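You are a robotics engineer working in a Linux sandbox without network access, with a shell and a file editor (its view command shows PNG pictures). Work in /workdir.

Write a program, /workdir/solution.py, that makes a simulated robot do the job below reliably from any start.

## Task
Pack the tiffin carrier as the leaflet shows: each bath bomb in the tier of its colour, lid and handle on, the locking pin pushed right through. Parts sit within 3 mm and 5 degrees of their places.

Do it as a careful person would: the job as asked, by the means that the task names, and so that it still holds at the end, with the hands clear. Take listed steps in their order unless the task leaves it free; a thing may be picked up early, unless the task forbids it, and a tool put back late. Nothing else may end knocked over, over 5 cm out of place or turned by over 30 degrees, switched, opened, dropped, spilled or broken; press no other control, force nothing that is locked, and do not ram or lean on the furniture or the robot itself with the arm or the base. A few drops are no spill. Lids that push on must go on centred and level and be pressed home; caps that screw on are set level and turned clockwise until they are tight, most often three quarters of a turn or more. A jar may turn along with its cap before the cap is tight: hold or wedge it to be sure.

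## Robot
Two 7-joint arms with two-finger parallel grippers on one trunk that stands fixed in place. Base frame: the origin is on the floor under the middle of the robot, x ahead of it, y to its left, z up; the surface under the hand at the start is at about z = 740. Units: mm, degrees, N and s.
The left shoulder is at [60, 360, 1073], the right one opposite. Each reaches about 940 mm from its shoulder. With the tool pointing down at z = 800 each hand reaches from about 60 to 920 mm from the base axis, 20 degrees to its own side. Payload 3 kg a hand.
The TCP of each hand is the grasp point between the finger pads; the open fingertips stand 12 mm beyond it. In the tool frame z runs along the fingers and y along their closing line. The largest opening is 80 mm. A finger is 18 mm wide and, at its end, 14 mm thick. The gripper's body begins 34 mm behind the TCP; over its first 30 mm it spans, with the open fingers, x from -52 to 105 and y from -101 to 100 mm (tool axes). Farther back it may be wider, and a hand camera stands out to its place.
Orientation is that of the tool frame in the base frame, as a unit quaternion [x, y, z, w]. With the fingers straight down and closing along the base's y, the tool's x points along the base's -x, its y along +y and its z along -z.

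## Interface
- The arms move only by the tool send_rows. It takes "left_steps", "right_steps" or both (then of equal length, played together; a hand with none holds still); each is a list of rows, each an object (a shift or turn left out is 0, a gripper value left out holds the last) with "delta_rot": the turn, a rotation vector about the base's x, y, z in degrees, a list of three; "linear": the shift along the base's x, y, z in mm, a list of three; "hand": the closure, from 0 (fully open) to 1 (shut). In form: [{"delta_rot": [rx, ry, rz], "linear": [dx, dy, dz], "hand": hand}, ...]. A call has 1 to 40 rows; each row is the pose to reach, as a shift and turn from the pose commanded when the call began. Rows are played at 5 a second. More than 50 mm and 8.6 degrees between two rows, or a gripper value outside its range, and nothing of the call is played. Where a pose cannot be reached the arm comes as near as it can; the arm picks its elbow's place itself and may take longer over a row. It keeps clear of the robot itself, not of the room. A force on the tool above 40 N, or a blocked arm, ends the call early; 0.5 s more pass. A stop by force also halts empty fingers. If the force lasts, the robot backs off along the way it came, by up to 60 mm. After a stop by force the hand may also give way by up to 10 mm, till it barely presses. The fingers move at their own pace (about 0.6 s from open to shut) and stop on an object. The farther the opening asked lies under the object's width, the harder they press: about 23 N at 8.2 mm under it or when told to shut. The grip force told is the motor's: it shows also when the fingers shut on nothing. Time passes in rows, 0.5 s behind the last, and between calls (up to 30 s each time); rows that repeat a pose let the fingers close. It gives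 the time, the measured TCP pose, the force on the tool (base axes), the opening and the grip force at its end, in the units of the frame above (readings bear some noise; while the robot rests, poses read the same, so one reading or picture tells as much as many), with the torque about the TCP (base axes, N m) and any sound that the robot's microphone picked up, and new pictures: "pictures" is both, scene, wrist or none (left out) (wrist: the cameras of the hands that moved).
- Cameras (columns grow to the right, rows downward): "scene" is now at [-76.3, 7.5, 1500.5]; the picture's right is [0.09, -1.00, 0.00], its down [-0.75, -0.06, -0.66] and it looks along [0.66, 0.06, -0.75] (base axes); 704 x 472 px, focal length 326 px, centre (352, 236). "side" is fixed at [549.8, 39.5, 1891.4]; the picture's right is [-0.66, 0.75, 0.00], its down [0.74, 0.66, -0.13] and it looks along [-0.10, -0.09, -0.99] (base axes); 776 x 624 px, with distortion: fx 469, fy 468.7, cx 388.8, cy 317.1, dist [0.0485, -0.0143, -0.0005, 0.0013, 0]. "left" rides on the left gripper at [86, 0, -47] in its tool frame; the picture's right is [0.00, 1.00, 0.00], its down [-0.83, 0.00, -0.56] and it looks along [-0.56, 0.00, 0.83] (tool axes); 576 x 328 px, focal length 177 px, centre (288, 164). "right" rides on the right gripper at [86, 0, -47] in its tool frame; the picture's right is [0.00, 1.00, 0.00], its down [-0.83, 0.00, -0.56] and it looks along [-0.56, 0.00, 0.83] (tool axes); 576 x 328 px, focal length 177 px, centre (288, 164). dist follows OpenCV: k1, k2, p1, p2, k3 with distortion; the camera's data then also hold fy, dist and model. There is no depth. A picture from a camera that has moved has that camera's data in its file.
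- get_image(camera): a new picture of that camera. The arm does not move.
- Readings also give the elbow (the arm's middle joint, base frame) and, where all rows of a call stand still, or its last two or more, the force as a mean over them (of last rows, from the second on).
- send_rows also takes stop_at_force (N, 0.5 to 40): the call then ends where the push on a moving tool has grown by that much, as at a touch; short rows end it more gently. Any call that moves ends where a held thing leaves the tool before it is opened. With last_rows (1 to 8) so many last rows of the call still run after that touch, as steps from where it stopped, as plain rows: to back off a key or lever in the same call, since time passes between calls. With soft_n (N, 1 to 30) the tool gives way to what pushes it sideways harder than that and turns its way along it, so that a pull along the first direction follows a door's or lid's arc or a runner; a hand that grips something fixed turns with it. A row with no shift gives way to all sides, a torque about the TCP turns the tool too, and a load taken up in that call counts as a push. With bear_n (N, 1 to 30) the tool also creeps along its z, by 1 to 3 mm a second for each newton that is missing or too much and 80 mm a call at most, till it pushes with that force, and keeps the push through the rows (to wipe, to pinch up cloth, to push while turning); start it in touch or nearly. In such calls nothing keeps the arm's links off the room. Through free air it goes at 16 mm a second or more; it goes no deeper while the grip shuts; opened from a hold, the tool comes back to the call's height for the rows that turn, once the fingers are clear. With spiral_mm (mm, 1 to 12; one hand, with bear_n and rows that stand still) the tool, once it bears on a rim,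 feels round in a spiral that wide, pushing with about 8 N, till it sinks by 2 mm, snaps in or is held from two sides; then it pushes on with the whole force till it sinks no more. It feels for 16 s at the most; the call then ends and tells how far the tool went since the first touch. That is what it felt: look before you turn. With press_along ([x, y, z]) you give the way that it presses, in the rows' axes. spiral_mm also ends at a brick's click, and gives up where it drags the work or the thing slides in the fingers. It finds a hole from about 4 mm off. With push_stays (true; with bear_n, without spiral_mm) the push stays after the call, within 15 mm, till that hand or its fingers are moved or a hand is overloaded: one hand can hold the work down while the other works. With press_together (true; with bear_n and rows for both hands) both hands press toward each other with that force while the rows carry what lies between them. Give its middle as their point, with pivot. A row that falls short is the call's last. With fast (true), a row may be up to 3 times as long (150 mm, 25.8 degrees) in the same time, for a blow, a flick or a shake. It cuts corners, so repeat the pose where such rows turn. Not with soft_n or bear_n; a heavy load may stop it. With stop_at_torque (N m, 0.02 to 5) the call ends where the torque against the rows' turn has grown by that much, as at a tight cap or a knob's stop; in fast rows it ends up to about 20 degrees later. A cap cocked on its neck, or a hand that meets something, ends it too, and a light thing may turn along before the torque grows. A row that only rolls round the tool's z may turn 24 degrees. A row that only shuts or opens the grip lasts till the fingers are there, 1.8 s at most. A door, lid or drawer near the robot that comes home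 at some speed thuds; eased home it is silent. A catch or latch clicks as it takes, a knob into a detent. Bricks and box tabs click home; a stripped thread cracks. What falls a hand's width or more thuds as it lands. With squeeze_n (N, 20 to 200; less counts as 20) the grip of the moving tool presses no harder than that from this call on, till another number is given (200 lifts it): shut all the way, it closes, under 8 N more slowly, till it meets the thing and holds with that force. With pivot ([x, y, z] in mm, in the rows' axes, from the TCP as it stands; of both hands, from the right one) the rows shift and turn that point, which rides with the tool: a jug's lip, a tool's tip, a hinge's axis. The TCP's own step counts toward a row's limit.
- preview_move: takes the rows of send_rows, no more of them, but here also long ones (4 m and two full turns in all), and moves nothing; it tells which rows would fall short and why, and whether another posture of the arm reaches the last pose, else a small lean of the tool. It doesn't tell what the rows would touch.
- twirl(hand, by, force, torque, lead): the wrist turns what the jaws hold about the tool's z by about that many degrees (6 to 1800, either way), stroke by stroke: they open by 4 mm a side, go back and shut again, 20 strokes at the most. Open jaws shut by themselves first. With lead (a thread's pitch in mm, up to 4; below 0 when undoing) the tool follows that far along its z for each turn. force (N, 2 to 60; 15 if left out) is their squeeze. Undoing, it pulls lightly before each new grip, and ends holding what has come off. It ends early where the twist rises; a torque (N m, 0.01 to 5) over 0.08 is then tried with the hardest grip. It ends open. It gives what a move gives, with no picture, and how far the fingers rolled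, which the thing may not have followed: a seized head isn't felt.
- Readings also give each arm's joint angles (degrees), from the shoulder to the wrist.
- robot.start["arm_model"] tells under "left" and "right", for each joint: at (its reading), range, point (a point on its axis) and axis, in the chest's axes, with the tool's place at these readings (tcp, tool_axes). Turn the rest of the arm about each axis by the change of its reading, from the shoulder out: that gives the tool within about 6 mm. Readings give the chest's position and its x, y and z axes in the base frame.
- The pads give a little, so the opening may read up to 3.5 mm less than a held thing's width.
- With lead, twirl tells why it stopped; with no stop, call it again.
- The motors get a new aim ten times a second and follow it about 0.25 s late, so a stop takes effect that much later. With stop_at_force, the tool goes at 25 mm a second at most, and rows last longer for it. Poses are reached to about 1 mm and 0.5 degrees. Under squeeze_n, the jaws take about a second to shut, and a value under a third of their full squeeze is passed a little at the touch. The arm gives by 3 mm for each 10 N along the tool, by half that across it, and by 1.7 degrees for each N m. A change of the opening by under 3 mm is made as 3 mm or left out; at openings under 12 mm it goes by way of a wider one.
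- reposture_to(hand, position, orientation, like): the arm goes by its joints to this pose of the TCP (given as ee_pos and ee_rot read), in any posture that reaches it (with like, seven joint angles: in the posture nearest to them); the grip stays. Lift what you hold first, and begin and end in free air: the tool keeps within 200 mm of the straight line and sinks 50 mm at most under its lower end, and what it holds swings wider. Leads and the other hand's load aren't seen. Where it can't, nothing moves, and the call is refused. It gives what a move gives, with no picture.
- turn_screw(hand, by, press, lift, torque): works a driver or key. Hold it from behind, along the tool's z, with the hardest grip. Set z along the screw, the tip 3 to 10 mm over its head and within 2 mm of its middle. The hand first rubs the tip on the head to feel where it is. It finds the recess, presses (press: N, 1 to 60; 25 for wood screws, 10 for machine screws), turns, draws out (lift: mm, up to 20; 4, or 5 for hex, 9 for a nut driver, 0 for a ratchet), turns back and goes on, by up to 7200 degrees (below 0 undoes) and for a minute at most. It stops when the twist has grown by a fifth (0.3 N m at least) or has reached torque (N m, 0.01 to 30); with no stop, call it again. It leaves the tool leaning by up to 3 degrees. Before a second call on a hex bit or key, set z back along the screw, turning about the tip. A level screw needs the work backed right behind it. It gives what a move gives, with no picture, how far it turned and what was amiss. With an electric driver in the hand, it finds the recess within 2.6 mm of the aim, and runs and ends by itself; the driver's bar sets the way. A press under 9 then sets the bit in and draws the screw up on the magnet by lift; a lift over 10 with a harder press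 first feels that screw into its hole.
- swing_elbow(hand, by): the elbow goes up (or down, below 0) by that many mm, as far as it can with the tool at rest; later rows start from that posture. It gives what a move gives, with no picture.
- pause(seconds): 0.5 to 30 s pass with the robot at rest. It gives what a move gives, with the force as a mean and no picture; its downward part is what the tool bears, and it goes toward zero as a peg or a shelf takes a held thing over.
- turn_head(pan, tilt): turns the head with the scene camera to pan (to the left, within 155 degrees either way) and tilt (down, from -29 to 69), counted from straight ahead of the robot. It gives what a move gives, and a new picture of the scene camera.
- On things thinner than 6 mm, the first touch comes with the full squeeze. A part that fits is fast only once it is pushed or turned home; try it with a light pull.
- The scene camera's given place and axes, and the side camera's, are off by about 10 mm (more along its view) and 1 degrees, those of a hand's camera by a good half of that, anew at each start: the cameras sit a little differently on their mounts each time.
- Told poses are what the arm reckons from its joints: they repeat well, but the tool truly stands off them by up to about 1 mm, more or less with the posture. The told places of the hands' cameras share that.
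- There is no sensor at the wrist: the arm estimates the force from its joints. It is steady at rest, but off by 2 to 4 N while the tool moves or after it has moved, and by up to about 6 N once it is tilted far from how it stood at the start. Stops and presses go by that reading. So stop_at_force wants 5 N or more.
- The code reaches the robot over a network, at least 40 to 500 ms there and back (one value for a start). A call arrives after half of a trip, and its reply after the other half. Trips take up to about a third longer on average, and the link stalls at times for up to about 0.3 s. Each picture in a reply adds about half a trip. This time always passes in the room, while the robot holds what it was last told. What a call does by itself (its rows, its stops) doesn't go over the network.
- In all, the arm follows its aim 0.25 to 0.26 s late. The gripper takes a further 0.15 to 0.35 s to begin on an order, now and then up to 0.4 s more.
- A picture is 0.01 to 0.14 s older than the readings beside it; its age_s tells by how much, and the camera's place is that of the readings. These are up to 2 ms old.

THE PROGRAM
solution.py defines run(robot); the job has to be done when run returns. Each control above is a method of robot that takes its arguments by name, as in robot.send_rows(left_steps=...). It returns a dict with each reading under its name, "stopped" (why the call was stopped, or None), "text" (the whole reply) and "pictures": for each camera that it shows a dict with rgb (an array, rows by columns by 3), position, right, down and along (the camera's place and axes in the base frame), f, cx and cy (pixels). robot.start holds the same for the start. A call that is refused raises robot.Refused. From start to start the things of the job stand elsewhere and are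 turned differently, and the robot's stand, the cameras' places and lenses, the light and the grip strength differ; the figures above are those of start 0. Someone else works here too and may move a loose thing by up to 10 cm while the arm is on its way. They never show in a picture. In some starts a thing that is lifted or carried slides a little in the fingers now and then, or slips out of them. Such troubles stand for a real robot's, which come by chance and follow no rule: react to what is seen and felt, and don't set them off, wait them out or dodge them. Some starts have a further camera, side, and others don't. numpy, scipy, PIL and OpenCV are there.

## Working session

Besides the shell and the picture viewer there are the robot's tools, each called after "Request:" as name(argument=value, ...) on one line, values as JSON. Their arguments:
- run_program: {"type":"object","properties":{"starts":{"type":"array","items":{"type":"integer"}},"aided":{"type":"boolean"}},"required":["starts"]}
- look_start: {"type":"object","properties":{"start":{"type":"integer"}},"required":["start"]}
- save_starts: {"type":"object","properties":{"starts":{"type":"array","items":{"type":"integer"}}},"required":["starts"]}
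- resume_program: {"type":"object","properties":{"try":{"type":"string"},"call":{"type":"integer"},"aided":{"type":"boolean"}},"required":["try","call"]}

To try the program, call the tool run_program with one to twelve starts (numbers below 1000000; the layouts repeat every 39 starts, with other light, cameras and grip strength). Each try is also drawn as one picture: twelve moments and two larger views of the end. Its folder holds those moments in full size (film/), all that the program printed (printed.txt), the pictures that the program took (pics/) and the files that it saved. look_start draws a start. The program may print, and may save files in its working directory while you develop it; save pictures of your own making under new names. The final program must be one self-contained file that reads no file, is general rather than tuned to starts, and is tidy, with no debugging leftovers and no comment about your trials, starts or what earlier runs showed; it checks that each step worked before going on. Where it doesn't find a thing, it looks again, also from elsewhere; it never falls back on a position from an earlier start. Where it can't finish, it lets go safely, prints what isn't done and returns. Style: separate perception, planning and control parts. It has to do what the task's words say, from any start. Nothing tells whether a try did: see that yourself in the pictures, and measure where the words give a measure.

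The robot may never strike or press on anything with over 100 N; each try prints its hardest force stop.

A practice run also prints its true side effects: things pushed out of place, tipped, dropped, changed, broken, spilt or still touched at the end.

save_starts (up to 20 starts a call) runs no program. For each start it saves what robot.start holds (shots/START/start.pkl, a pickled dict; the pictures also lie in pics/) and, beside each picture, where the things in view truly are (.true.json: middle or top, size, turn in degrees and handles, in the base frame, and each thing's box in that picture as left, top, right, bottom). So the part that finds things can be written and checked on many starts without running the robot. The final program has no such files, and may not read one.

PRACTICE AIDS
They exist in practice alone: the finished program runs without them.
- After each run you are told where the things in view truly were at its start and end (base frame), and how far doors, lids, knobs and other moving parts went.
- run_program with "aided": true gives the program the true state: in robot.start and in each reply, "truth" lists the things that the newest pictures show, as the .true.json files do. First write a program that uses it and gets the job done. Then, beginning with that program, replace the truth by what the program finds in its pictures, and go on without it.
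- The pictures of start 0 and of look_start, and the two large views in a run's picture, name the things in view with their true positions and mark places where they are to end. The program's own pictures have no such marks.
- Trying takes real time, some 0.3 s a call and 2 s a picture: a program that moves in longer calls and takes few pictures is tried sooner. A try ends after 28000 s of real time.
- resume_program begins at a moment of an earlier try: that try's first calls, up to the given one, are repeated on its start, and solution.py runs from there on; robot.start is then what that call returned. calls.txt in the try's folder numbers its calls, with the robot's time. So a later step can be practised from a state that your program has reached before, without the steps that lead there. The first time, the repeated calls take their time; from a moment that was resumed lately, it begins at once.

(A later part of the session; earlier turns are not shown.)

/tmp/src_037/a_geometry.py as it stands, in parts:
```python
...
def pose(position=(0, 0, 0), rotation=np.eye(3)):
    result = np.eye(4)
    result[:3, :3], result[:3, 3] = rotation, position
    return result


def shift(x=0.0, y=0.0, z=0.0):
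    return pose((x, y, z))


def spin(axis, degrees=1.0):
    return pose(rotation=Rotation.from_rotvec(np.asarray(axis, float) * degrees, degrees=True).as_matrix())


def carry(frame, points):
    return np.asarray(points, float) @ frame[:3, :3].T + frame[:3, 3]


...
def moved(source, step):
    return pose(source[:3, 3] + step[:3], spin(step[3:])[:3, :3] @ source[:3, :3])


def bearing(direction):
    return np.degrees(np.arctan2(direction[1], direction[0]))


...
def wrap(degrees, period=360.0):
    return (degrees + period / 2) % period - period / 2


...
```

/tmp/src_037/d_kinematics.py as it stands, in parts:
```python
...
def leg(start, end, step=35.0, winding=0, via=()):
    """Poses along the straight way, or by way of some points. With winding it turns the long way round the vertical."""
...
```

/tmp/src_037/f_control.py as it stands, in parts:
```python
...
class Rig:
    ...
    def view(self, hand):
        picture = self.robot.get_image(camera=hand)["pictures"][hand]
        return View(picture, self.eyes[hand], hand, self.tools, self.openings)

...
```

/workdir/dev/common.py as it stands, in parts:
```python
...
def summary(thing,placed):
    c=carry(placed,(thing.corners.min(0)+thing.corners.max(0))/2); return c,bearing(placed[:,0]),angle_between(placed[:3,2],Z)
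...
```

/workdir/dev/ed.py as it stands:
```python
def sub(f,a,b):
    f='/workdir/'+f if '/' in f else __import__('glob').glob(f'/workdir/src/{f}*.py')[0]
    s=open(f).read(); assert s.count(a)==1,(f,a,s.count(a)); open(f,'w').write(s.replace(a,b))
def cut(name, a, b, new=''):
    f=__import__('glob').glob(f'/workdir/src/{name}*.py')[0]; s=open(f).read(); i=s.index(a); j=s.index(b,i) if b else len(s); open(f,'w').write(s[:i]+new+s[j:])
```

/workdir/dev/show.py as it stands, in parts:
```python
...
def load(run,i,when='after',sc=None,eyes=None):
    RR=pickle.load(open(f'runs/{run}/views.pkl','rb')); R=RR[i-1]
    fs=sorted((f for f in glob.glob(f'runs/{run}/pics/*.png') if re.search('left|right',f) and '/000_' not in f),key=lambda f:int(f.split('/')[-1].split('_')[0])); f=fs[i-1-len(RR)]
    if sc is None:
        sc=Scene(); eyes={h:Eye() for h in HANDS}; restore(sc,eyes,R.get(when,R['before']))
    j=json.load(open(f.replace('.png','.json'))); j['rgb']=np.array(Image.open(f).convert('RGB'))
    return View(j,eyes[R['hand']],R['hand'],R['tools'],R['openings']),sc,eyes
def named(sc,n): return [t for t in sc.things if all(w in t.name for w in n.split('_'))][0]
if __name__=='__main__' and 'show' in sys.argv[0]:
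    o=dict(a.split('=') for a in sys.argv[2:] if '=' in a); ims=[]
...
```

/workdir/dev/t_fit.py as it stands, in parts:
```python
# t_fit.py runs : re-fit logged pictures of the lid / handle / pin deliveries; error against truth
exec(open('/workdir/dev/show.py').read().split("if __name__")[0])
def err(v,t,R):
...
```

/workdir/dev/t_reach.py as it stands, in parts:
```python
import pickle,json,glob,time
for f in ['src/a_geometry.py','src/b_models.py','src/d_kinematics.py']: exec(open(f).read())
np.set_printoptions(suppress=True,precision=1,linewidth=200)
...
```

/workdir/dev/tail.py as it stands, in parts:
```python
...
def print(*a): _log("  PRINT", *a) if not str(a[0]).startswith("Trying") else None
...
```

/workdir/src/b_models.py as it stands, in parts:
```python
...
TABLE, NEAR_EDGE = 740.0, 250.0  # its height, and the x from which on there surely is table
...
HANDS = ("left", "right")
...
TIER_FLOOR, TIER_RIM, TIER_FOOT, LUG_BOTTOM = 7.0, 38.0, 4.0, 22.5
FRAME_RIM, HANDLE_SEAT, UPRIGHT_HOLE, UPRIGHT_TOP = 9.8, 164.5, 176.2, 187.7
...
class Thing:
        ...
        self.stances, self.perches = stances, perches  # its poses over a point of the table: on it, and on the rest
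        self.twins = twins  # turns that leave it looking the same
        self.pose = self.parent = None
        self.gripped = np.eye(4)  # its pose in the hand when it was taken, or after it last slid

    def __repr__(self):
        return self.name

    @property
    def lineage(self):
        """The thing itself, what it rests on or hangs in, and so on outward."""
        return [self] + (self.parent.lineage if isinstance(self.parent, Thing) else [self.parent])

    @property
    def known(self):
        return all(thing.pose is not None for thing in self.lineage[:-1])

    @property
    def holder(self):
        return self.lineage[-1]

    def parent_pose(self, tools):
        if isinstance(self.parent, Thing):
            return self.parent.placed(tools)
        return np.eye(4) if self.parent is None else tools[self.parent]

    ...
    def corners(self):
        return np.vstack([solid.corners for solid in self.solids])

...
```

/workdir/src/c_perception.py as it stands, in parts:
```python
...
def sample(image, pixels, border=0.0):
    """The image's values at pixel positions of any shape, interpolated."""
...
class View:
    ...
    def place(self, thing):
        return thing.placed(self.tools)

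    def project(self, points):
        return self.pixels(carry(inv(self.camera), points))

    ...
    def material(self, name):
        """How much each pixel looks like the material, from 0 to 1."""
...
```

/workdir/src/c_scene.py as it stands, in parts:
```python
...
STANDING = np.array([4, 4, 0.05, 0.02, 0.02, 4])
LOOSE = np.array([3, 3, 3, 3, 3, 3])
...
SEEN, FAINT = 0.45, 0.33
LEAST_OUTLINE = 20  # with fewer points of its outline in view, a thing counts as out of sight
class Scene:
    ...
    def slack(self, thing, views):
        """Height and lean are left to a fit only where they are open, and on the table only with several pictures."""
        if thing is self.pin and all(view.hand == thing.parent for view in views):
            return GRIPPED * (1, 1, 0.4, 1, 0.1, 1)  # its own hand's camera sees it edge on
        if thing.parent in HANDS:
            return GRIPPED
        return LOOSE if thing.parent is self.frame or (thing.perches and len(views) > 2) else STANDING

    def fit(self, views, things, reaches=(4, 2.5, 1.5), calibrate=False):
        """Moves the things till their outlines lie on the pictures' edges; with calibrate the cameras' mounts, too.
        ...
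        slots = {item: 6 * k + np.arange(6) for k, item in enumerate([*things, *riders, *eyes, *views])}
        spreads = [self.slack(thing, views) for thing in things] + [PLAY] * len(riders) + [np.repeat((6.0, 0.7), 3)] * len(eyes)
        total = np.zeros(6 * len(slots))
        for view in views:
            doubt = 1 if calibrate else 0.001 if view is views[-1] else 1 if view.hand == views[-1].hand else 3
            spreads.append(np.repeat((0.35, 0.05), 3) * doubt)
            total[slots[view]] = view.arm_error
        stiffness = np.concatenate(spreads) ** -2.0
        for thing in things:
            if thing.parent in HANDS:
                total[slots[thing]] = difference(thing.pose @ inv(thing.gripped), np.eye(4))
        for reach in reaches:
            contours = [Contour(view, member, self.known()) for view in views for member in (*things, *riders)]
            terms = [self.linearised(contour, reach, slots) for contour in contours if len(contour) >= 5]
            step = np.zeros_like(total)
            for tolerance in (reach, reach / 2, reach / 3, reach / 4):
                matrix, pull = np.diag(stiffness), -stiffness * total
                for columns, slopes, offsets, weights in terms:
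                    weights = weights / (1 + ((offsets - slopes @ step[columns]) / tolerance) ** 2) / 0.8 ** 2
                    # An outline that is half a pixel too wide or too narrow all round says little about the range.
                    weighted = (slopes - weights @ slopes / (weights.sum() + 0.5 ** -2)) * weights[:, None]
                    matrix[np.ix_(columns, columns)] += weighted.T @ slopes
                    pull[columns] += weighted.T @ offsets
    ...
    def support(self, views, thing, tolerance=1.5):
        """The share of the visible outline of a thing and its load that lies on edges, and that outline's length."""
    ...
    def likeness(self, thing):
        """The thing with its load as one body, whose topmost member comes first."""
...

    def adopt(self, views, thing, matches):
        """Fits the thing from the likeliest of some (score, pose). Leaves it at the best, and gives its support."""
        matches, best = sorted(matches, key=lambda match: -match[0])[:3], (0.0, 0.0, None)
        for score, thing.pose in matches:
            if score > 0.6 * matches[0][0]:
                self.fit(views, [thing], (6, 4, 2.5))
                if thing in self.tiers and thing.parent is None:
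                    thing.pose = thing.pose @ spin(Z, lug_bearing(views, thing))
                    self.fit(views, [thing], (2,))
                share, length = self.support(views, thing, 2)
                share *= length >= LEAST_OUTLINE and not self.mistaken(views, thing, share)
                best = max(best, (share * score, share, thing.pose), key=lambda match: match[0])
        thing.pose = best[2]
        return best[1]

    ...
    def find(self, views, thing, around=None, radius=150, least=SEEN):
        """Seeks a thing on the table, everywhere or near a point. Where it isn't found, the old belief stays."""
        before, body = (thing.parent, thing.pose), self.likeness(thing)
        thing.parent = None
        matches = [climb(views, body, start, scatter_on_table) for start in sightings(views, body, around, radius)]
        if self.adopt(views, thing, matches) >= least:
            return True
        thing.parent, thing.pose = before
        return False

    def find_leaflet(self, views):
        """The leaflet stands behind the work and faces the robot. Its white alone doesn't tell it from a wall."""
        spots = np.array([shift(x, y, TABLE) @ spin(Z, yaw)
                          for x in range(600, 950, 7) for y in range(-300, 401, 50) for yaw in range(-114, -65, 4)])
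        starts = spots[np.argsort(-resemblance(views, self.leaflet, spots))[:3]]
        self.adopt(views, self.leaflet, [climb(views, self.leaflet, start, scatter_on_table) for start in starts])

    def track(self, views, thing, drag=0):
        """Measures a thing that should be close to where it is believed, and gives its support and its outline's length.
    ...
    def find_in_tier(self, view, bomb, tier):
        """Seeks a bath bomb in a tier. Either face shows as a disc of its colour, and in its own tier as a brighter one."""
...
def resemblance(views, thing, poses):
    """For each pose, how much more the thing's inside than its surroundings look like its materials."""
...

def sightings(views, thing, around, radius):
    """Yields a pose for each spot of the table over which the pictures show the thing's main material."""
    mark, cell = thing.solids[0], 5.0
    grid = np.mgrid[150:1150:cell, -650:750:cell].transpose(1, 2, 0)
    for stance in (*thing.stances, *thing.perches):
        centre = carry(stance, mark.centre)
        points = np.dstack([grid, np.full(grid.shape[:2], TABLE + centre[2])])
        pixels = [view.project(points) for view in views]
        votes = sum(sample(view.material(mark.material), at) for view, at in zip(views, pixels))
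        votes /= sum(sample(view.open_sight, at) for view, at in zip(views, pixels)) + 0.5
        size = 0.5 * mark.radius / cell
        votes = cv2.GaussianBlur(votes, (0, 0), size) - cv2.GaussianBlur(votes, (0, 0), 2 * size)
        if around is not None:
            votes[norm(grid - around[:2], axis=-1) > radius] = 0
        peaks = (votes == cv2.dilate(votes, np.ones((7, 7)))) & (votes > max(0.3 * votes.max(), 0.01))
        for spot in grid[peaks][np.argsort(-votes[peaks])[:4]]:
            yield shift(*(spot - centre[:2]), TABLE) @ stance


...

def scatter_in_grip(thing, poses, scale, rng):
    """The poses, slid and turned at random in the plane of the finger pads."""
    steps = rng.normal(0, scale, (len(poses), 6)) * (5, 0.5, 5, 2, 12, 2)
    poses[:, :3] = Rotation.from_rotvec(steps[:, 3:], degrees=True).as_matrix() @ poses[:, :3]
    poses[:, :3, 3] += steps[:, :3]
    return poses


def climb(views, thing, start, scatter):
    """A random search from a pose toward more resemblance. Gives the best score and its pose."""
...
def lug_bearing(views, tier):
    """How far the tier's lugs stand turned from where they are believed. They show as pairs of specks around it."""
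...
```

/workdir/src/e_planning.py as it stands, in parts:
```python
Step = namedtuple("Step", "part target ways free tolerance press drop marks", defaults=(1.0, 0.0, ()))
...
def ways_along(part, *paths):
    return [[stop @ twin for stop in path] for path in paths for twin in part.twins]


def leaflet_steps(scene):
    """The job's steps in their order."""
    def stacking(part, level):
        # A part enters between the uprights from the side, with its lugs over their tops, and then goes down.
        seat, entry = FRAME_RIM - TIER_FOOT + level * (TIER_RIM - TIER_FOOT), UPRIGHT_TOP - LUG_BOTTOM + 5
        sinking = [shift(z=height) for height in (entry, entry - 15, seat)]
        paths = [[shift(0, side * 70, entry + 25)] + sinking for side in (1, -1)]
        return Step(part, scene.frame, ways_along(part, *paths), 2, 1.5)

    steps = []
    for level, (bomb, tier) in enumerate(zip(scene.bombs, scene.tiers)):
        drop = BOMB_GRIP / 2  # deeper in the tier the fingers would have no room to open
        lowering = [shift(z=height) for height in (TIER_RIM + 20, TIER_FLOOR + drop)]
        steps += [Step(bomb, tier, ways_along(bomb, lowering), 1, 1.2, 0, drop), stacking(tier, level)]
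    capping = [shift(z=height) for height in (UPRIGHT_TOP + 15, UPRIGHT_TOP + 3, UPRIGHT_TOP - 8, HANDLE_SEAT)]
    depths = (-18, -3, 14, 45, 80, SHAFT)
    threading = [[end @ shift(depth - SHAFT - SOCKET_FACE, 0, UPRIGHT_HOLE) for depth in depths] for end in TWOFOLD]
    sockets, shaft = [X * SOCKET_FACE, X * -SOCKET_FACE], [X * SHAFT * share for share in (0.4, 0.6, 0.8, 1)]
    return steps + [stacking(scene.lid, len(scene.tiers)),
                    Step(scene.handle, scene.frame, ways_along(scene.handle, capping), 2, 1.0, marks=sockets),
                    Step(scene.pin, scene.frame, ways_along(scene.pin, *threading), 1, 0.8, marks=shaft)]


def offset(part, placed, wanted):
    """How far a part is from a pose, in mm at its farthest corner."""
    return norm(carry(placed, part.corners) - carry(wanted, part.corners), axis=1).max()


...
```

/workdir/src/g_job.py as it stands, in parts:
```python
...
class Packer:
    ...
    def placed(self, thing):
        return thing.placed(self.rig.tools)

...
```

```bash
cd /workdir && cp -r src /tmp/src_039 && cat > /tmp/e1.py <<'EOF'
exec(open('dev/ed.py').read())
# ---- straight-above entry
cut('e_planning', '''        # A part enters between the uprights from the side''', '''    steps = []''', '''        # A part is aligned over the uprights, again with its lugs just above their tops, and then goes down between them.
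        seat, entry = FRAME_RIM - TIER_FOOT + level * (TIER_RIM - TIER_FOOT), UPRIGHT_TOP - LUG_BOTTOM + 5
        sinking = [shift(z=height) for height in (UPRIGHT_TOP + 14, entry, entry - 15, seat)]
        return Step(part, scene.frame, ways_along(part, sinking), 2, 1.5)

''')
# ---- standing / askew
sub('b_models', '''    def parent_pose(self, tools):''', '''    @property
    def standing(self):
        """Whether it stands level on the table, or on the floor of a tier."""
        return self.pose[2, 2] > 0.9999 and abs(self.pose[2, 3] - (TIER_FLOOR if self.parent else TABLE)) < 0.1

    def parent_pose(self, tools):''')
sub('c_scene', '''        return LOOSE if thing.parent is self.frame or (thing.perches and len(views) > 2) else STANDING''',
 '''        return LOOSE if thing.parent is self.frame or (len(views) > 2 if thing.perches else not thing.standing) else STANDING''')
sub('c_scene', '''            for thing in things:
                pivot = np.eye(4) if thing.parent in HANDS else thing.pose
                thing.pose = moved(pivot, step[slots[thing]]) @ inv(pivot) @ thing.pose
                if self.slack(thing, views) is STANDING and not thing.perches:
                    height = TABLE if thing.parent is None else TIER_FLOOR
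                    thing.pose = shift(*thing.pose[:2, 3], height) @ spin(Z, bearing(thing.pose[:, 0]))
''', '''            for thing, spread in zip(things, spreads):
                pivot = np.eye(4) if thing.parent in HANDS else thing.pose
                motion = step[slots[thing]] * ((1, 1, 0, 0, 0, 1) if spread is STANDING else 1)
                thing.pose = moved(pivot, motion) @ inv(pivot) @ thing.pose
''')
cut('c_scene', 'def sightings(', 'def scatter_in_grip', '''def sightings(views, thing, stances, around, radius):
    """Yields a pose for each stance and each spot of the table over which the pictures show the thing's main material."""
    mark, cell = thing.solids[0], 5.0
    grid = np.mgrid[150:1150:cell, -650:750:cell].transpose(1, 2, 0)
    for stance in stances:
        centre = carry(stance, mark.centre)
        points = np.dstack([grid, np.full(grid.shape[:2], TABLE + centre[2])])
        pixels = [view.project(points) for view in views]
        votes = sum(sample(view.material(mark.material), at) for view, at in zip(views, pixels))
        votes /= sum(sample(view.open_sight, at) for view, at in zip(views, pixels)) + 0.5
        size = 0.5 * mark.radius / cell
        votes = cv2.GaussianBlur(votes, (0, 0), size) - cv2.GaussianBlur(votes, (0, 0), 2 * size)
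        if around is not None:
            votes[norm(grid - around[:2], axis=-1) > radius] = 0
        peaks = (votes == cv2.dilate(votes, np.ones((7, 7)))) & (votes > max(0.3 * votes.max(), 0.01))
        for spot in grid[peaks][np.argsort(-votes[peaks])[:4]]:
            yield shift(*(spot - centre[:2]), TABLE) @ stance


def scatter_freely(thing, poses, scale, rng, shifts=(1, 1, 1), turns=(1, 1, 1)):
    """The poses, shifted and turned at random about the thing's main solid."""
    mark, count = thing.solids[0], len(poses)
    angles = rng.normal(0, np.where(rng.random((count, 1)) < scale, 120, 10 * scale), (count, 3)) * turns
    centres = poses[:, :3] @ (*mark.centre, 1) + rng.normal(0, scale * (4 + 0.15 * mark.radius), (count, 3)) * shifts
    poses[:, :3, :3] = Rotation.from_rotvec(angles, degrees=True).as_matrix() @ poses[:, :3, :3]
    poses[:, :3, 3] = centres - poses[:, :3, :3] @ mark.centre
    return poses


scatter_on_table = partial(scatter_freely, shifts=(1, 1, 0), turns=(0, 0, 1))


''')
sub('c_scene', '''        matches = [climb(views, body, start, scatter_on_table) for start in sightings(views, body, around, radius)]
''', '''        starts = sightings(views, body, (*thing.stances, *thing.perches), around, radius)
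        matches = [climb(views, body, start, scatter_on_table) for start in starts]
''')
EOF
python /tmp/e1.py
cat > dev/t_fall.py <<'EOF'
exec(open('/workdir/dev/show.py').read().split("if __name__")[0])
CASES=[('039_start54',32,'green'),('039_start54',47,'yellow'),('039_start62',33,'green'),('039_start62',55,'yellow'),('039_start62',76,'pink'),('039_start75',39,'green'),('039_start75',59,'yellow'),('039_start75',75,'pink'),
 ('039_start43',33,'green'),('039_start43',49,'yellow'),('039_start43',65,'pink'),('039_start43',75,'blue'),('039_start52',32,'green'),('039_start52',48,'yellow'),('039_start52',58,'pink'),('039_start52',74,'blue'),('036_start17',21,'green')]
def case(run,i,col,n=3):
    v,sc,eyes=load(run,i,'before'); views=[v]+[load(run,i+k,'before',sc,eyes)[0] for k in range(1,n)]
    RR=pickle.load(open(f'runs/{run}/views.pkl','rb')); T={}
    for k in range(n): T.update(RR[i-1+k]['truth'])
    t=named(sc,col+'_tier'); t.parent,t.pose=None,shift(*sc.frame.pose[:2,3],TABLE)
    return views,sc,t,T.get(t.name)
def err(sc,t,tr):
    P=t.placed({}); c,yaw,tilt=summary(t,P); return f"err {(c-tr['centre']).round(1)} yaw {wrap(yaw-tr['yaw'],180):.0f} tilt {tilt:.0f}/{tr['tilt']}"
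if 't_fall' in sys.argv[0]:
  for c in CASES:
    views,sc,t,tr=case(*c); t0=time.time()
    r=sc.find(views,t,sc.frame.pose[:3,3],250,least=0.01)
    print(c,r,'%.2f/%d'%sc.support(views,t,2),err(sc,t,tr),f'{time.time()-t0:.0f}s',flush=True)
EOF
python dev/t_fall.py
```

```text
('039_start54', 32, 'green') False 0.12/205 err [ -7.1  15.2 -30. ] yaw 14 tilt 0/90 0s
('039_start54', 47, 'yellow') True 0.74/226 err [ 0.2 -0.3  0. ] yaw -1 tilt 0/0 1s
('039_start62', 33, 'green') False 0.09/200 err [-20.4   1.8 -10. ] yaw -83 tilt 0/0 0s
('039_start62', 55, 'yellow') False 0.11/130 err [ 73.9 -11.6  -6. ] yaw -83 tilt 0/9 0s
('039_start62', 76, 'pink') True 0.80/230 err [ 0.  -0.2  0. ] yaw 1 tilt 0/0 0s
('039_start75', 39, 'green') True 0.91/272 err [ 0.3 -0.4  0. ] yaw -0 tilt 0/0 0s
('039_start75', 59, 'yellow') False 0.30/143 err [-56.5  87.5 -34. ] yaw -33 tilt 0/0 0s
('039_start75', 75, 'pink') False 0.08/189 err [ 39.2 -63.6  -6. ] yaw -32 tilt 0/9 0s
('039_start43', 33, 'green') False 0.45/189 err [-0.6  1.3 -6. ] yaw 83 tilt 0/0 0s
('039_start43', 49, 'yellow') True 0.25/54 err [  0.9  -0.9 -40. ] yaw 4 tilt 0/0 0s
('039_start43', 65, 'pink') True 0.10/152 err [  8.8 -97.4 -74. ] yaw -0 tilt 0/0 1s
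('039_start43', 75, 'blue') False 0.00/67 err [  -1.     1.2 -108. ] yaw 83 tilt 0/0 0s
('039_start52', 32, 'green') False 0.32/206 err [ 0.2 -1.8 -6. ] yaw 86 tilt 0/0 0s
('039_start52', 48, 'yellow') True 0.28/70 err [  0.1  -0.7 -40. ] yaw 2 tilt 0/0 1s
('039_start52', 58, 'pink') False 0.00/83 err [ -0.1  -0.5 -74. ] yaw 85 tilt 0/0 1s
('039_start52', 74, 'blue') True 0.07/178 err [ -29.3 -226.8 -108. ] yaw -82 tilt 0/0 1s
('036_start17', 21, 'green') False 0.13/152 err [-13.4  -4.  -30. ] yaw -38 tilt 0/90 1s
```

```bash
cd /workdir && cat > /tmp/t.py <<'EOF'
exec(open('/workdir/dev/t_fall.py').read())
def fallen(sc,views,thing,around,verbose=False):
    body=sc.likeness(thing); thing.parent=None
    starts=np.array(list(sightings(views,body,[shift(z=h) for h in range(5,150,20)],around,250)))
    starts=starts[np.argsort(-resemblance(views,body,starts))[:3]]
    matches=[climb(views,body,climb(views,body,s,scatter_freely)[1],scatter_freely) for s in starts]
    out=[]
    c=body.solids[0].centre
    for score,P in sorted(matches,key=lambda m:-m[0])[:2]:
      for flip in (np.eye(4),pose(c)@spin(X,180)@pose(-c)):
        thing.pose=P@flip
        sc.fit(views,[thing],(6,4,2.5))
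        thing.pose=thing.pose@spin(Z,lug_bearing(views,thing)); sc.fit(views,[thing],(2.5,1.5))
        out.append((score,sc.support(views,thing,2),sc.support(views,thing,1),thing.pose))
    return out
for c in CASES:
    views,sc,t,tr=case(*c); t0=time.time()
    out=fallen(sc,views,t,sc.frame.pose[:3,3]); print(c,f'{time.time()-t0:.0f}s')
    for s,a,b,t.pose in out: print('    %.2f'%s,'%.2f/%d'%a,'%.2f'%b[0],err(sc,t,tr))
EOF
python /tmp/t.py
```

```text
('039_start54', 32, 'green') 1s
    1.25 0.95/259 0.92 err [-0.1 -0.  -1.2] yaw 0 tilt 90/90
    1.25 0.68/262 0.59 err [ 0.5  2.5 -0.7] yaw -0 tilt 91/90
    1.23 0.48/243 0.32 err [-0.7  4.5 -2.4] yaw 17 tilt 68/90
    1.23 0.73/274 0.68 err [ 0.   0.  -1.1] yaw 1 tilt 90/90
('039_start54', 47, 'yellow') 1s
    1.41 0.69/236 0.56 err [ 1.3 -1.3  5.2] yaw -1 tilt 173/0
    1.41 0.71/227 0.58 err [ 1.2 -0.6  0.9] yaw 0 tilt 8/0
    1.37 0.71/233 0.57 err [ 1.3 -1.3  5.1] yaw -2 tilt 173/0
    1.37 0.70/229 0.57 err [ 1.1 -0.7  1. ] yaw 0 tilt 8/0
('039_start62', 33, 'green') 1s
    1.59 0.86/261 0.81 err [-0.1 -0.5  3.6] yaw 20 tilt 180/0
    1.59 0.92/217 0.86 err [-0.1 -0.5 -0.5] yaw -0 tilt 0/0
    1.58 0.85/262 0.79 err [-0.2 -0.5  3.6] yaw 20 tilt 180/0
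    1.58 0.92/217 0.86 err [-0.2 -0.5 -0.5] yaw -0 tilt 0/0
('039_start62', 55, 'yellow') 1s
    1.22 0.71/218 0.59 err [-1.2 -0.4  3.2] yaw 3 tilt 170/9
    1.22 0.89/202 0.72 err [-0.4 -0.5 -0.2] yaw -0 tilt 10/9
    1.22 0.72/218 0.55 err [ 1.1 -0.3  5.3] yaw -0 tilt 169/9
    1.22 0.84/197 0.65 err [ 0.8 -0.1 -0. ] yaw -0 tilt 8/9
('039_start62', 76, 'pink') 1s
    1.56 0.73/226 0.68 err [ 0.  -0.3  3.6] yaw -2 tilt 179/0
    1.56 0.81/227 0.74 err [ 0.1 -0.3 -0.5] yaw 0 tilt 1/0
    1.53 0.54/234 0.37 err [-0.8 -0.1  4.6] yaw -4 tilt 144/0
    1.53 0.45/237 0.36 err [ 1.8 -2.1  1.1] yaw -5 tilt 33/0
('039_start75', 39, 'green') 1s
    1.45 0.82/270 0.76 err [ 0.3 -0.7  3.4] yaw 3 tilt 179/0
    1.45 0.92/270 0.86 err [ 0.3 -0.6 -0.5] yaw -0 tilt 0/0
    1.44 0.81/267 0.78 err [ 0.2 -0.7  3.4] yaw -2 tilt 179/0
    1.44 0.91/271 0.86 err [ 0.3 -0.6 -0.6] yaw -0 tilt 0/0
('039_start75', 59, 'yellow') 1s
    1.23 0.32/207 0.27 err [-56.4  87.3 -37.6] yaw 62 tilt 7/0
    1.23 0.30/222 0.26 err [-57.   86.9 -33.4] yaw 26 tilt 176/0
    1.18 0.40/226 0.26 err [ -6.4 -11.8 -13.2] yaw -34 tilt 63/0
    1.18 0.34/212 0.21 err [-4.8 -5.7 -8.8] yaw -33 tilt 117/0
('039_start75', 75, 'pink') 1s
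    1.39 0.64/262 0.61 err [-0.7  0.6  2.5] yaw 23 tilt 171/9
    1.39 0.60/268 0.56 err [-0.4  0.1 -1.3] yaw -58 tilt 8/9
    1.37 0.64/262 0.60 err [-0.7  0.6  2.5] yaw 23 tilt 171/9
    1.37 0.80/259 0.75 err [-0.5  0.1 -1.4] yaw -0 tilt 8/9
('039_start43', 33, 'green') 1s
    1.51 0.79/240 0.73 err [-0.5  0.5  4.3] yaw 8 tilt 180/0
    1.51 0.82/201 0.78 err [-0.4  0.5  0. ] yaw 1 tilt 1/0
    1.44 0.78/242 0.73 err [-0.5  0.4  4.3] yaw 4 tilt 179/0
    1.44 0.82/200 0.79 err [-0.4  0.5  0. ] yaw 1 tilt 1/0
('039_start43', 49, 'yellow') 1s
    1.35 0.74/192 0.61 err [0.2 0.3 2.6] yaw -9 tilt 176/0
    1.35 0.83/155 0.72 err [ 0.5 -0.2 -1.2] yaw -2 tilt 3/0
    1.27 0.74/192 0.61 err [0.3 0.4 2.6] yaw -10 tilt 176/0
    1.27 0.79/156 0.63 err [ 0.3  0.1 -1. ] yaw -4 tilt 4/0
('039_start43', 65, 'pink') 2s
    1.41 0.60/257 0.53 err [-0.   0.1  3.5] yaw -22 tilt 178/0
    1.41 0.52/223 0.50 err [-0.  -0.1 -0.3] yaw 12 tilt 0/0
    1.26 0.29/215 0.20 err [14.4  2.  -3.2] yaw -13 tilt 94/0
    1.26 0.21/230 0.14 err [17.2  1.5 -2.5] yaw -19 tilt 88/0
('039_start43', 75, 'blue') 1s
    1.22 0.19/180 0.13 err [14.7  2.8 -0.9] yaw -25 tilt 78/0
    1.22 0.16/177 0.10 err [19.4  2.7 -2.8] yaw -22 tilt 98/0
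    1.18 0.19/164 0.14 err [14.3  1.9 -3.8] yaw -35 tilt 87/0
    1.18 0.17/157 0.11 err [15.5  0.  -3.2] yaw -30 tilt 94/0
('039_start52', 32, 'green') 1s
    1.49 0.78/256 0.74 err [-0.  -1.   4.8] yaw 8 tilt 179/0
    1.49 0.83/224 0.80 err [-0.  -1.1  0.6] yaw 0 tilt 0/0
    1.48 0.78/255 0.75 err [ 0.  -1.2  4.8] yaw 5 tilt 179/0
    1.48 0.76/228 0.72 err [ 0.  -1.1  0.7] yaw -22 tilt 1/0
('039_start52', 48, 'yellow') 1s
    1.29 0.53/190 0.32 err [0.6 3.5 1. ] yaw -6 tilt 154/0
    1.29 0.40/183 0.26 err [-1.3 -0.7 -5.9] yaw -14 tilt 30/0
    1.28 0.83/235 0.77 err [-0.4 -0.4  3.5] yaw 6 tilt 180/0
    1.28 0.90/191 0.84 err [-0.4 -0.4 -0.4] yaw -0 tilt 0/0
('039_start52', 58, 'pink') 1s
    1.37 0.69/279 0.64 err [-0.5 -0.2  3.6] yaw -21 tilt 178/0
    1.37 0.62/269 0.59 err [-0.5 -0.1 -0.1] yaw -21 tilt 0/0
    1.35 0.71/278 0.65 err [-0.5 -0.2  3.6] yaw -22 tilt 178/0
    1.35 0.61/269 0.59 err [-0.5 -0.1 -0.1] yaw -21 tilt 0/0
('039_start52', 74, 'blue') 2s
    1.17 0.57/228 0.48 err [-0.7 -0.   3.4] yaw -8 tilt 179/0
    1.17 0.75/246 0.72 err [-0.6 -0.2 -0.2] yaw 0 tilt 0/0
    1.14 0.26/168 0.18 err [ 4.  -3.4 -3.6] yaw -17 tilt 61/0
    1.14 0.25/177 0.19 err [ 2.  -2.  -2.6] yaw 5 tilt 115/0
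('036_start17', 21, 'green') 1s
    1.31 0.39/236 0.25 err [ 3.2 -3.6  0.1] yaw -17 tilt 39/90
    1.31 0.45/211 0.27 err [ 5.  -4.2  3.7] yaw 3 tilt 142/90
    1.25 0.46/206 0.33 err [ 2.1 -2.3 -0.6] yaw -81 tilt 152/90
    1.25 0.44/244 0.32 err [-0.4 -0.2 -5.2] yaw -19 tilt 18/90
```

```bash
cd /workdir && cat > /tmp/e2.py <<'EOF'
exec(open('dev/ed.py').read())
cut('c_scene', '    def adopt(self', '    def find_leaflet', '''    def adopt(self, views, thing, matches, tries=3):
        """Fits the thing from the likeliest of some (score, pose). Leaves it at the best, and gives its support."""
        matches, best = sorted(matches, key=lambda match: -match[0])[:tries], (0.0, 0.0, None)
        for score, thing.pose in matches:
            if score > 0.6 * matches[0][0]:
                self.fit(views, [thing], (6, 4, 2.5))
                if thing in self.tiers and thing.parent is None:
                    thing.pose = thing.pose @ spin(Z, lug_bearing(views, thing))
                    self.fit(views, [thing], (2,))
                share, length = self.support(views, thing, 2)
                share *= length >= LEAST_OUTLINE and not self.mistaken(views, thing, share)
                best = max(best, (share * score, share, thing.pose), key=lambda match: match[0])
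        thing.pose = best[2]
        return best[1]

    def mistaken(self, views, thing, share):
        """Whether a round part was fitted to a spot of the table where the pictures show another that looks much the same."""
        radii = {part: np.ptp(part.corners[:, 1]) / 2 for part in (*self.bombs, *self.tiers, self.frame)
                 if part.known and part.parent is None and abs(part.pose[2, 3] - TABLE) < 3}
        return thing in radii and any(
            rival is not thing and norm((rival.pose - thing.pose)[:2, 3]) < radius + radii[thing] - 8
            and self.support(views, rival, 3)[0] >= max(SEEN, 0.8 * share) for rival, radius in radii.items())

    def find(self, views, thing, around=None, radius=150, least=SEEN):
        """Seeks a thing on the table, everywhere or near a point. Gives its support; if that is too low, 0 and no change."""
        before, body = (thing.parent, thing.pose), self.likeness(thing)
        thing.parent = None
        starts = sightings(views, body, (*thing.stances, *thing.perches), around, radius)
        share = self.adopt(views, thing, [climb(views, body, start, scatter_on_table) for start in starts])
        if share < least:
            thing.parent, thing.pose, share = *before, 0.0
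        return share

    def find_fallen(self, views, thing, around, seat, least):
        """Like find, for a part that may have fallen onto its seat or another thing, may lean or may lie on its side."""
        before, body = thing.pose, self.likeness(thing)
        matches, centre = [(1.1, seat)], body.solids[0].centre
        starts = sightings(views, body, [shift(z=height) for height in range(5, 200, 20)], around, 250)
        climbs = sorted((climb(views, body, start, scatter_freely) for start in starts), key=lambda match: -match[0])
        for _, found in climbs[:2]:
            turns = [np.eye(4)] + [spin(Z, yaw) @ spin(X, 90) for yaw in range(0, 360, 30)]
            poses = [found] + [pose(carry(found, centre)) @ turn @ pose(-centre) for turn in turns]
            matches += [(0.9 + 0.1 * placed[2, 2], placed) for placed in poses if placed[2, 2] > -0.5 or thing.perches]
        share = self.adopt(views, thing, matches, len(matches))
        if share < least:
            thing.pose, share = before, 0.0
        return share

''')
EOF
python /tmp/e2.py; cat > /tmp/t.py <<'EOF'
exec(open('/workdir/dev/t_fall.py').read())
for c in CASES:
    views,sc,t,tr=case(*c); t0=time.time(); st=[s for s in leaflet_steps(sc) if s.part is t][0]
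    a=sc.find(views,t,sc.frame.pose[:3,3],250); b=sc.find_fallen(views,t,sc.frame.pose[:3,3],sc.frame.pose@st.ways[0][-1],0.01)
    print(c,f'{time.time()-t0:.0f}s %.2f %.2f'%(a,b),err(sc,t,tr),flush=True)
EOF
python /tmp/t.py
```

```text
('039_start54', 32, 'green') 5s 0.00 0.95 err [-0.1 -0.1 -1.2] yaw 0 tilt 90/90
('039_start54', 47, 'yellow') 5s 0.75 0.77 err [ 0.8 -0.7  0.8] yaw -1 tilt 1/0
('039_start62', 33, 'green') 6s 0.00 0.94 err [-1.2 -0.1 -0.5] yaw 0 tilt 3/0
('039_start62', 55, 'yellow') 6s 0.00 0.84 err [ 0.7 -0.3 -0.2] yaw -1 tilt 7/9
('039_start62', 76, 'pink') 3s 0.80 0.81 err [ 0.1 -0.4 -0.5] yaw 0 tilt 1/0
('039_start75', 39, 'green') 3s 0.91 0.91 err [ 0.3 -0.7 -0.6] yaw -0 tilt 0/0
('039_start75', 59, 'yellow') 5s 0.00 0.40 err [-56.9  86.9 -37.3] yaw -19 tilt 1/0
('039_start75', 75, 'pink') 4s 0.00 0.81 err [-0.4  0.  -1.4] yaw 0 tilt 8/9
('039_start43', 33, 'green') 3s 0.00 0.81 err [-0.4  0.5 -0. ] yaw 1 tilt 1/0
('039_start43', 49, 'yellow') 4s 0.00 0.85 err [ 0.2 -0.3 -1.1] yaw -0 tilt 2/0
('039_start43', 65, 'pink') 4s 0.00 0.52 err [-0.  -0.1 -0.2] yaw 12 tilt 0/0
('039_start43', 75, 'blue') 5s 0.00 0.68 err [-0.6  0.5 -0.1] yaw -53 tilt 0/0
('039_start52', 32, 'green') 4s 0.00 0.83 err [-0.  -1.1  0.6] yaw 1 tilt 0/0
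('039_start52', 48, 'yellow') 4s 0.00 0.89 err [-0.3 -0.5 -0.5] yaw 1 tilt 1/0
('039_start52', 58, 'pink') 4s 0.00 0.65 err [-0.5 -0.2 -0. ] yaw -21 tilt 0/0
('039_start52', 74, 'blue') 6s 0.00 0.70 err [-0.7 -0.2 -0.2] yaw -3 tilt 0/0
('036_start17', 21, 'green') 4s 0.00 0.76 err [ 0.4 -0.2 -0.6] yaw -0 tilt 90/90
```

```bash
cd /workdir && cat > /tmp/t.py <<'EOF'
exec(open('/workdir/dev/show.py').read().split("if __name__")[0])
for run in sys.argv[1:]:
    run=run.split('/')[-1]; out=[]
    for l in open(f'runs/{run}/log.txt'):
        m=re.search(r'track \[(\d+)\] ([\w ]+)@frame .* sup ([\d.]+)/(\d+)',l)
        if not m: continue
        v,sc,eyes=load(run,int(m[1]),'after'); t=[x for x in sc.things if x.name==m[2]][0]
        st=[s for s in leaflet_steps(sc) if s.part is t][0]
        way=min(st.ways,key=lambda w:offset(t,t.pose,w[-1])); poses=np.array(leg(way[0],way[-1],2.0))
        r=resemblance([v],t,poses); k=r.argmax()
        out.append(f"{t.name[:3]} {m[3]}/{m[4]} d{norm((poses[k]-way[-1])[:3,3]):.0f} +{r[k]-r[-1]:.2f}")
    print(run,' | '.join(out),flush=True)
EOF
python /tmp/t.py runs/037_*
```

```text
037_start43 gre 0.80/93 d2 +0.03 | yel 0.91/87 d0 +0.00 | pin 0.57/95 d0 +0.00 | blu 0.73/99 d4 +0.07 | lid 0.88/118 d0 +0.00 | han 0.77/105 d4 +0.05 | loc 0.75/46 d4 +0.02
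037_start50 gre 0.85/100 d2 +0.04 | yel 0.80/89 d0 +0.00 | pin 0.59/100 d4 +0.07 | blu 0.73/113 d10 +0.10 | lid 0.92/122 d8 +0.06 | han 0.69/138 d4 +0.01 | loc 0.62/50 d4 +0.06
037_start52 gre 0.84/97 d2 +0.03 | yel 0.78/85 d2 +0.01 | pin 0.62/99 d8 +0.11 | blu 0.79/111 d12 +0.04 | lid 0.82/115 d0 +0.00 | han 0.82/114 d2 +0.04 | loc 0.79/48 d14 +0.03
037_start54 gre 0.83/84 d6 +0.06 | yel 0.81/90 d4 +0.01 | pin 0.84/77 d12 +0.02 | blu 0.76/113 d0 +0.00 | lid 0.90/107 d6 +0.03 | han 0.80/113 d4 +0.01 | loc 0.80/50 d0 +0.00
037_start56 
037_start57 gre 0.94/92 d10 +0.10 | yel 0.88/83 d0 +0.00 | pin 0.80/97 d0 +0.00 | blu 0.75/109 d12 +0.07 | lid 0.94/122 d0 +0.00 | han 0.88/108 d2 +0.05 | loc 0.79/57 d4 +0.00
037_start60 
037_start62 gre 0.82/94 d2 +0.02 | yel 0.87/84 d0 +0.00 | pin 0.73/97 d8 +0.01 | blu 0.77/111 d12 +0.00 | lid 0.89/107 d4 +0.01 | han 0.75/99 d2 +0.06 | loc 0.80/44 d0 +0.00
037_start67 gre 0.88/91 d10 +0.05 | yel 0.76/93 d2 +0.00 | pin 0.73/98 d2 +0.01 | blu 0.85/105 d0 +0.00 | lid 0.68/113 d4 +0.02 | han 0.80/103 d4 +0.03 | loc 0.70/49 d2 +0.02
037_start71 gre 0.78/99 d2 +0.04 | yel 0.82/87 d0 +0.00 | pin 0.72/88 d12 +0.04 | blu 0.57/113 d10 +0.02 | lid 0.85/119 d4 +0.03 | han 0.69/110 d2 +0.00
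037_start73 gre 0.87/95 d2 +0.01 | yel 0.84/88 d0 +0.00 | pin 0.83/77 d4 +0.06 | blu 0.82/112 d10 +0.09 | lid 0.90/100 d0 +0.00 | han 0.79/99 d2 +0.04 | loc 0.69/43 d2 +0.01
037_start75 gre 0.78/94 d6 +0.03 | yel 0.87/66 d0 +0.00 | pin 0.84/100 d0 +0.00 | blu 0.85/105 d0 +0.00 | lid 0.53/123 d2 +0.01 | han 0.88/104 d4 +0.04 | loc 0.64/48 d0 +0.00
```

```bash
cd /workdir && cat > /tmp/t.py <<'EOF'
exec(open('/workdir/dev/show.py').read().split("if __name__")[0])
for run in sys.argv[1:]:
    run=run.split('/')[-1]; out=[]; t0=time.time()
    for l in open(f'runs/{run}/log.txt'):
        m=re.search(r'track \[(\d+)\] ([\w ]+)@frame .* sup ([\d.]+)/(\d+)',l)
        if not m: continue
        v,sc,eyes=load(run,int(m[1]),'after'); t=[x for x in sc.things if x.name==m[2]][0]
        st=[s for s in leaflet_steps(sc) if s.part is t][0]
        way=min(st.ways,key=lambda w:offset(t,t.pose,w[-1])); poses=np.array(leg(way[0],way[-1],2.5)); r=[]
        for t.pose in poses: r.append(sc.support([v],t,2)[0])
        r=np.array(r); k=r.argmax()
        out.append(f"{t.name[:3]} d{norm((poses[k]-way[-1])[:3,3]):.0f} {r[-1]:.2f} far {r[:-4].max():.2f}")
    print(run[9:],' | '.join(out),f'{time.time()-t0:.0f}s',flush=True)
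EOF
python /tmp/t.py runs/037_*
```

```text
43 gre d0 0.84 far 0.24 | yel d0 0.93 far 0.36 | pin d0 0.61 far 0.25 | blu d0 0.75 far 0.27 | lid d0 0.93 far 0.20 | han d0 0.79 far 0.54 | loc d0 0.73 far 0.40 3s
50 gre d0 0.84 far 0.28 | yel d0 0.88 far 0.31 | pin d0 0.59 far 0.25 | blu d0 0.74 far 0.22 | lid d0 0.91 far 0.17 | han d0 0.71 far 0.35 | loc d0 0.82 far 0.49 4s
52 gre d0 0.86 far 0.19 | yel d0 0.87 far 0.40 | pin d0 0.70 far 0.31 | blu d0 0.78 far 0.25 | lid d0 0.93 far 0.19 | han d0 0.85 far 0.39 | loc d0 0.77 far 0.38 3s
54 gre d0 0.84 far 0.22 | yel d0 0.89 far 0.37 | pin d0 0.87 far 0.23 | blu d0 0.77 far 0.23 | lid d0 0.94 far 0.14 | han d0 0.79 far 0.37 | loc d0 0.39 far 0.16 3s
56  0s
57 gre d0 0.94 far 0.22 | yel d0 0.85 far 0.25 | pin d0 0.80 far 0.28 | blu d0 0.74 far 0.24 | lid d0 0.95 far 0.21 | han d0 0.82 far 0.54 | loc d0 0.65 far 0.35 2s
60  0s
62 gre d0 0.81 far 0.27 | yel d0 0.89 far 0.34 | pin d0 0.75 far 0.32 | blu d0 0.78 far 0.26 | lid d0 0.93 far 0.19 | han d0 0.75 far 0.57 | loc d0 0.81 far 0.43 2s
67 gre d0 0.89 far 0.25 | yel d0 0.83 far 0.24 | pin d0 0.76 far 0.28 | blu d0 0.85 far 0.21 | lid d0 0.92 far 0.21 | han d0 0.78 far 0.53 | loc d0 0.30 far 0.18 2s
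71 gre d0 0.76 far 0.21 | yel d0 0.83 far 0.30 | pin d0 0.70 far 0.28 | blu d0 0.61 far 0.25 | lid d0 0.96 far 0.15 | han d0 0.69 far 0.44 2s
73 gre d0 0.83 far 0.28 | yel d0 0.89 far 0.34 | pin d0 0.78 far 0.29 | blu d0 0.84 far 0.25 | lid d0 0.93 far 0.20 | han d0 0.77 far 0.56 | loc d0 0.54 far 0.32 3s
75 gre d0 0.71 far 0.24 | yel d0 0.85 far 0.22 | pin d0 0.77 far 0.28 | blu d0 0.85 far 0.27 | lid d0 0.71 far 0.14 | han d0 0.88 far 0.45 | loc d0 0.82 far 0.43 4s
```

```bash
cd /workdir && cat > /tmp/t.py <<'EOF'
exec(open('/workdir/dev/t_fall.py').read())
def tr_off(T,t,b,P):
    return carry(inv(P),T[b.name]['centre'])[:2]-carry(inv(P),T[t.name]['centre'])[:2]
for run in sorted(glob.glob('runs/037_*')):
    run=run.split('/')[-1]; out=[]
    for l in open(f'runs/{run}/log.txt'):
        m=re.search(r'track \[(\d+)\] (\w+ tier)@frame .* sup ([\d.]+)/(\d+)',l)
        if not m: continue
        v,sc,eyes=load(run,int(m[1]),'after'); t=[x for x in sc.things if x.name==m[2]][0]; b=sc.bombs[sc.tiers.index(t)]
        T=pickle.load(open(f'runs/{run}/views.pkl','rb'))[int(m[1])-1]['truth']; old=b.pose[:2,3]
        r=sc.find_in_tier(v,b,t)
        out.append(f"{t.name[:3]} {int(r)} {old.round(1)} {b.pose[:2,3]} {tr_off(T,t,b,v.place(t)).round(1) if b.name in T else ''}".replace('[ ','[').replace('  ',' '))
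    print(run[9:],' | '.join(out),flush=True)
for c in CASES[8:16]:
    views,sc,t,tr=case(*c,n=4); st=[s for s in leaflet_steps(sc) if s.part is t][0]; b=sc.bombs[sc.tiers.index(t)]
    v,sc,eyes=load(c[0],c[1],'before'); views=[v]+[load(c[0],c[1]+k,'before',sc,eyes)[0] for k in range(1,3)]; t=named(sc,c[2]+'_tier'); b=sc.bombs[sc.tiers.index(t)]
    T=pickle.load(open(f'runs/{c[0]}/views.pkl','rb'))[c[1]-1]['truth']; out=[]
    for v in views:
        sc.track([v],t); r=sc.find_in_tier(v,b,t); out.append(f"{int(r)} {b.pose[:2,3]}")
    print(c,out,tr_off(T,t,b,v.place(t)).round(1))
EOF
python /tmp/t.py
```

```text
43 gre 1 [0. 1.] [0.5 0. ] [0.1 1. ] | yel 1 [0. 1.] [1. 1.5] [1.1 0.9] | pin 1 [0. -0.5] [0. 0.] [0. -0.] | blu 1 [1.5 -1. ] [2. -0.5] [2. -0.3]
50 gre 1 [1. 0.] [1. 0.] [-0. 0.] | yel 1 [1. 0.] [1.5 -0.5] [-0. 0.] | pin 1 [-0.5 -1.5] [-1. -1.5] [-0.6 -1.9] | blu 1 [0.5 1. ] [0. 1.5] [0.3 1. ]
52 gre 1 [0. -0.5] [0.5 -0.5] [0.9 -1.1] | yel 1 [0. 0.5] [1. 1.5] [0.1 1. ] | pin 1 [0.5 0. ] [1. 0.5] [1. -0.1] | blu 1 [0. 0.] [0.5 0. ] [0.9 -1.1]
54 gre 1 [0.5 -1. ] [0.5 -0.5] [0. 0.] | yel 1 [-0.5 -0.5] [0.5 1. ] [1. -0.1] | pin 1 [-0.5 0.5] [-1.  0.5] [0. -0.] | blu 1 [0. 0.] [0.5 0. ] [1. -0.1]
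56 
57 gre 1 [-0.5 0.5] [-0.5 0.5] [-0.9 1.1] | yel 1 [1.5 0. ] [1. -1.] [1. -0.1] | pin 1 [0.5 -1. ] [1. -1.] [0.9 -1.1] | blu 1 [0.5 -1.5] [1. -1.5] [0.8 -2.1]
60 
62 gre 1 [1. 1.] [1. 1.] [-0.1 1. ] | yel 1 [0. 0.5] [-0.5 0.5] [-0.1 1. ] | pin 1 [0.5 -1. ] [0.5 -1. ] [1.1 -0.9] | blu 1 [-1.  1.5] [-1. 1.] [-1.1 0.9]
67 gre 1 [0. 0.] [0. -1.] [0.5 -0.8] | yel 1 [-0.5 1. ] [-1. 1.] [-0.5 0.8] | pin 1 [0.5 0. ] [1. 0.5] [0.8 0.5] | blu 1 [1. -1.] [1.5 0.5] [0.8 0.6]
71 gre 1 [-1. -0.5] [-1. -1.] [-0.9 -2. ] | yel 1 [0.5 0. ] [0.5 -1. ] [-0. -0.] | pin 1 [-1.5 0. ] [-1. 0.] [-0.8 -0.6] | blu 1 [-0.5 1.5] [-0.5 1.5] [-0.6 0.8]
73 gre 1 [-0.5 -0.5] [-0.5 0. ] [0. 0.] | yel 1 [0. 0.] [1. 0.5] [0.9 0.4] | pin 1 [2. 0.5] [2. 0.] [2.2 -0.1] | blu 1 [0. 0.] [-1. 0.] [-0.4 0.9]
75 gre 1 [-0.5 0. ] [-0.5 -0.5] [-0.6 -0.8] | yel 1 [0. -0.5] [-0.5 -1. ] [0.3 -1.4] | pin 1 [1. -0.5] [1. 0.5] [1.9 1.1] | blu 1 [0. 0.] [0.5 0.5] [0.5 0.8]
('039_start43', 33, 'green') ['1 [ 2.5 -1. ]', '1 [ 3.5 -1.5]', '1 [ 2. -2.]'] [ 2.8 -1.5]
('039_start43', 49, 'yellow') ['1 [-0.5  0. ]', '1 [0. 2.]', '1 [0.  0.5]'] [-1.   0.1]
('039_start43', 65, 'pink') ['0 [ 0.5 -1. ]', '1 [ 3.  -2.5]', '1 [ 1.5 -3.5]'] [ 2.7 -2.4]
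('039_start43', 75, 'blue') ['0 [463.26 -96.42]', '0 [463.26 -96.42]', '0 [463.26 -96.42]'] [-165.7  -39.1]
('039_start52', 32, 'green') ['1 [ 0. -1.]', '1 [ 0.  -1.5]', '1 [1.5 0. ]'] [-0.1 -1. ]
('039_start52', 48, 'yellow') ['1 [-0.5 -1.5]', '1 [ 0.  -0.5]', '1 [0.  0.5]'] [-1.1 -0.9]
('039_start52', 58, 'pink') ['0 [ 430.16 -165.11]', '0 [ 430.16 -165.11]', '0 [ 430.16 -165.11]'] [-275.5   86.3]
('039_start52', 74, 'blue') ['1 [ 1. -3.]', '1 [ 1.5 -1. ]', '1 [ 1.  -1.5]'] [ 1.9 -1.2]
```

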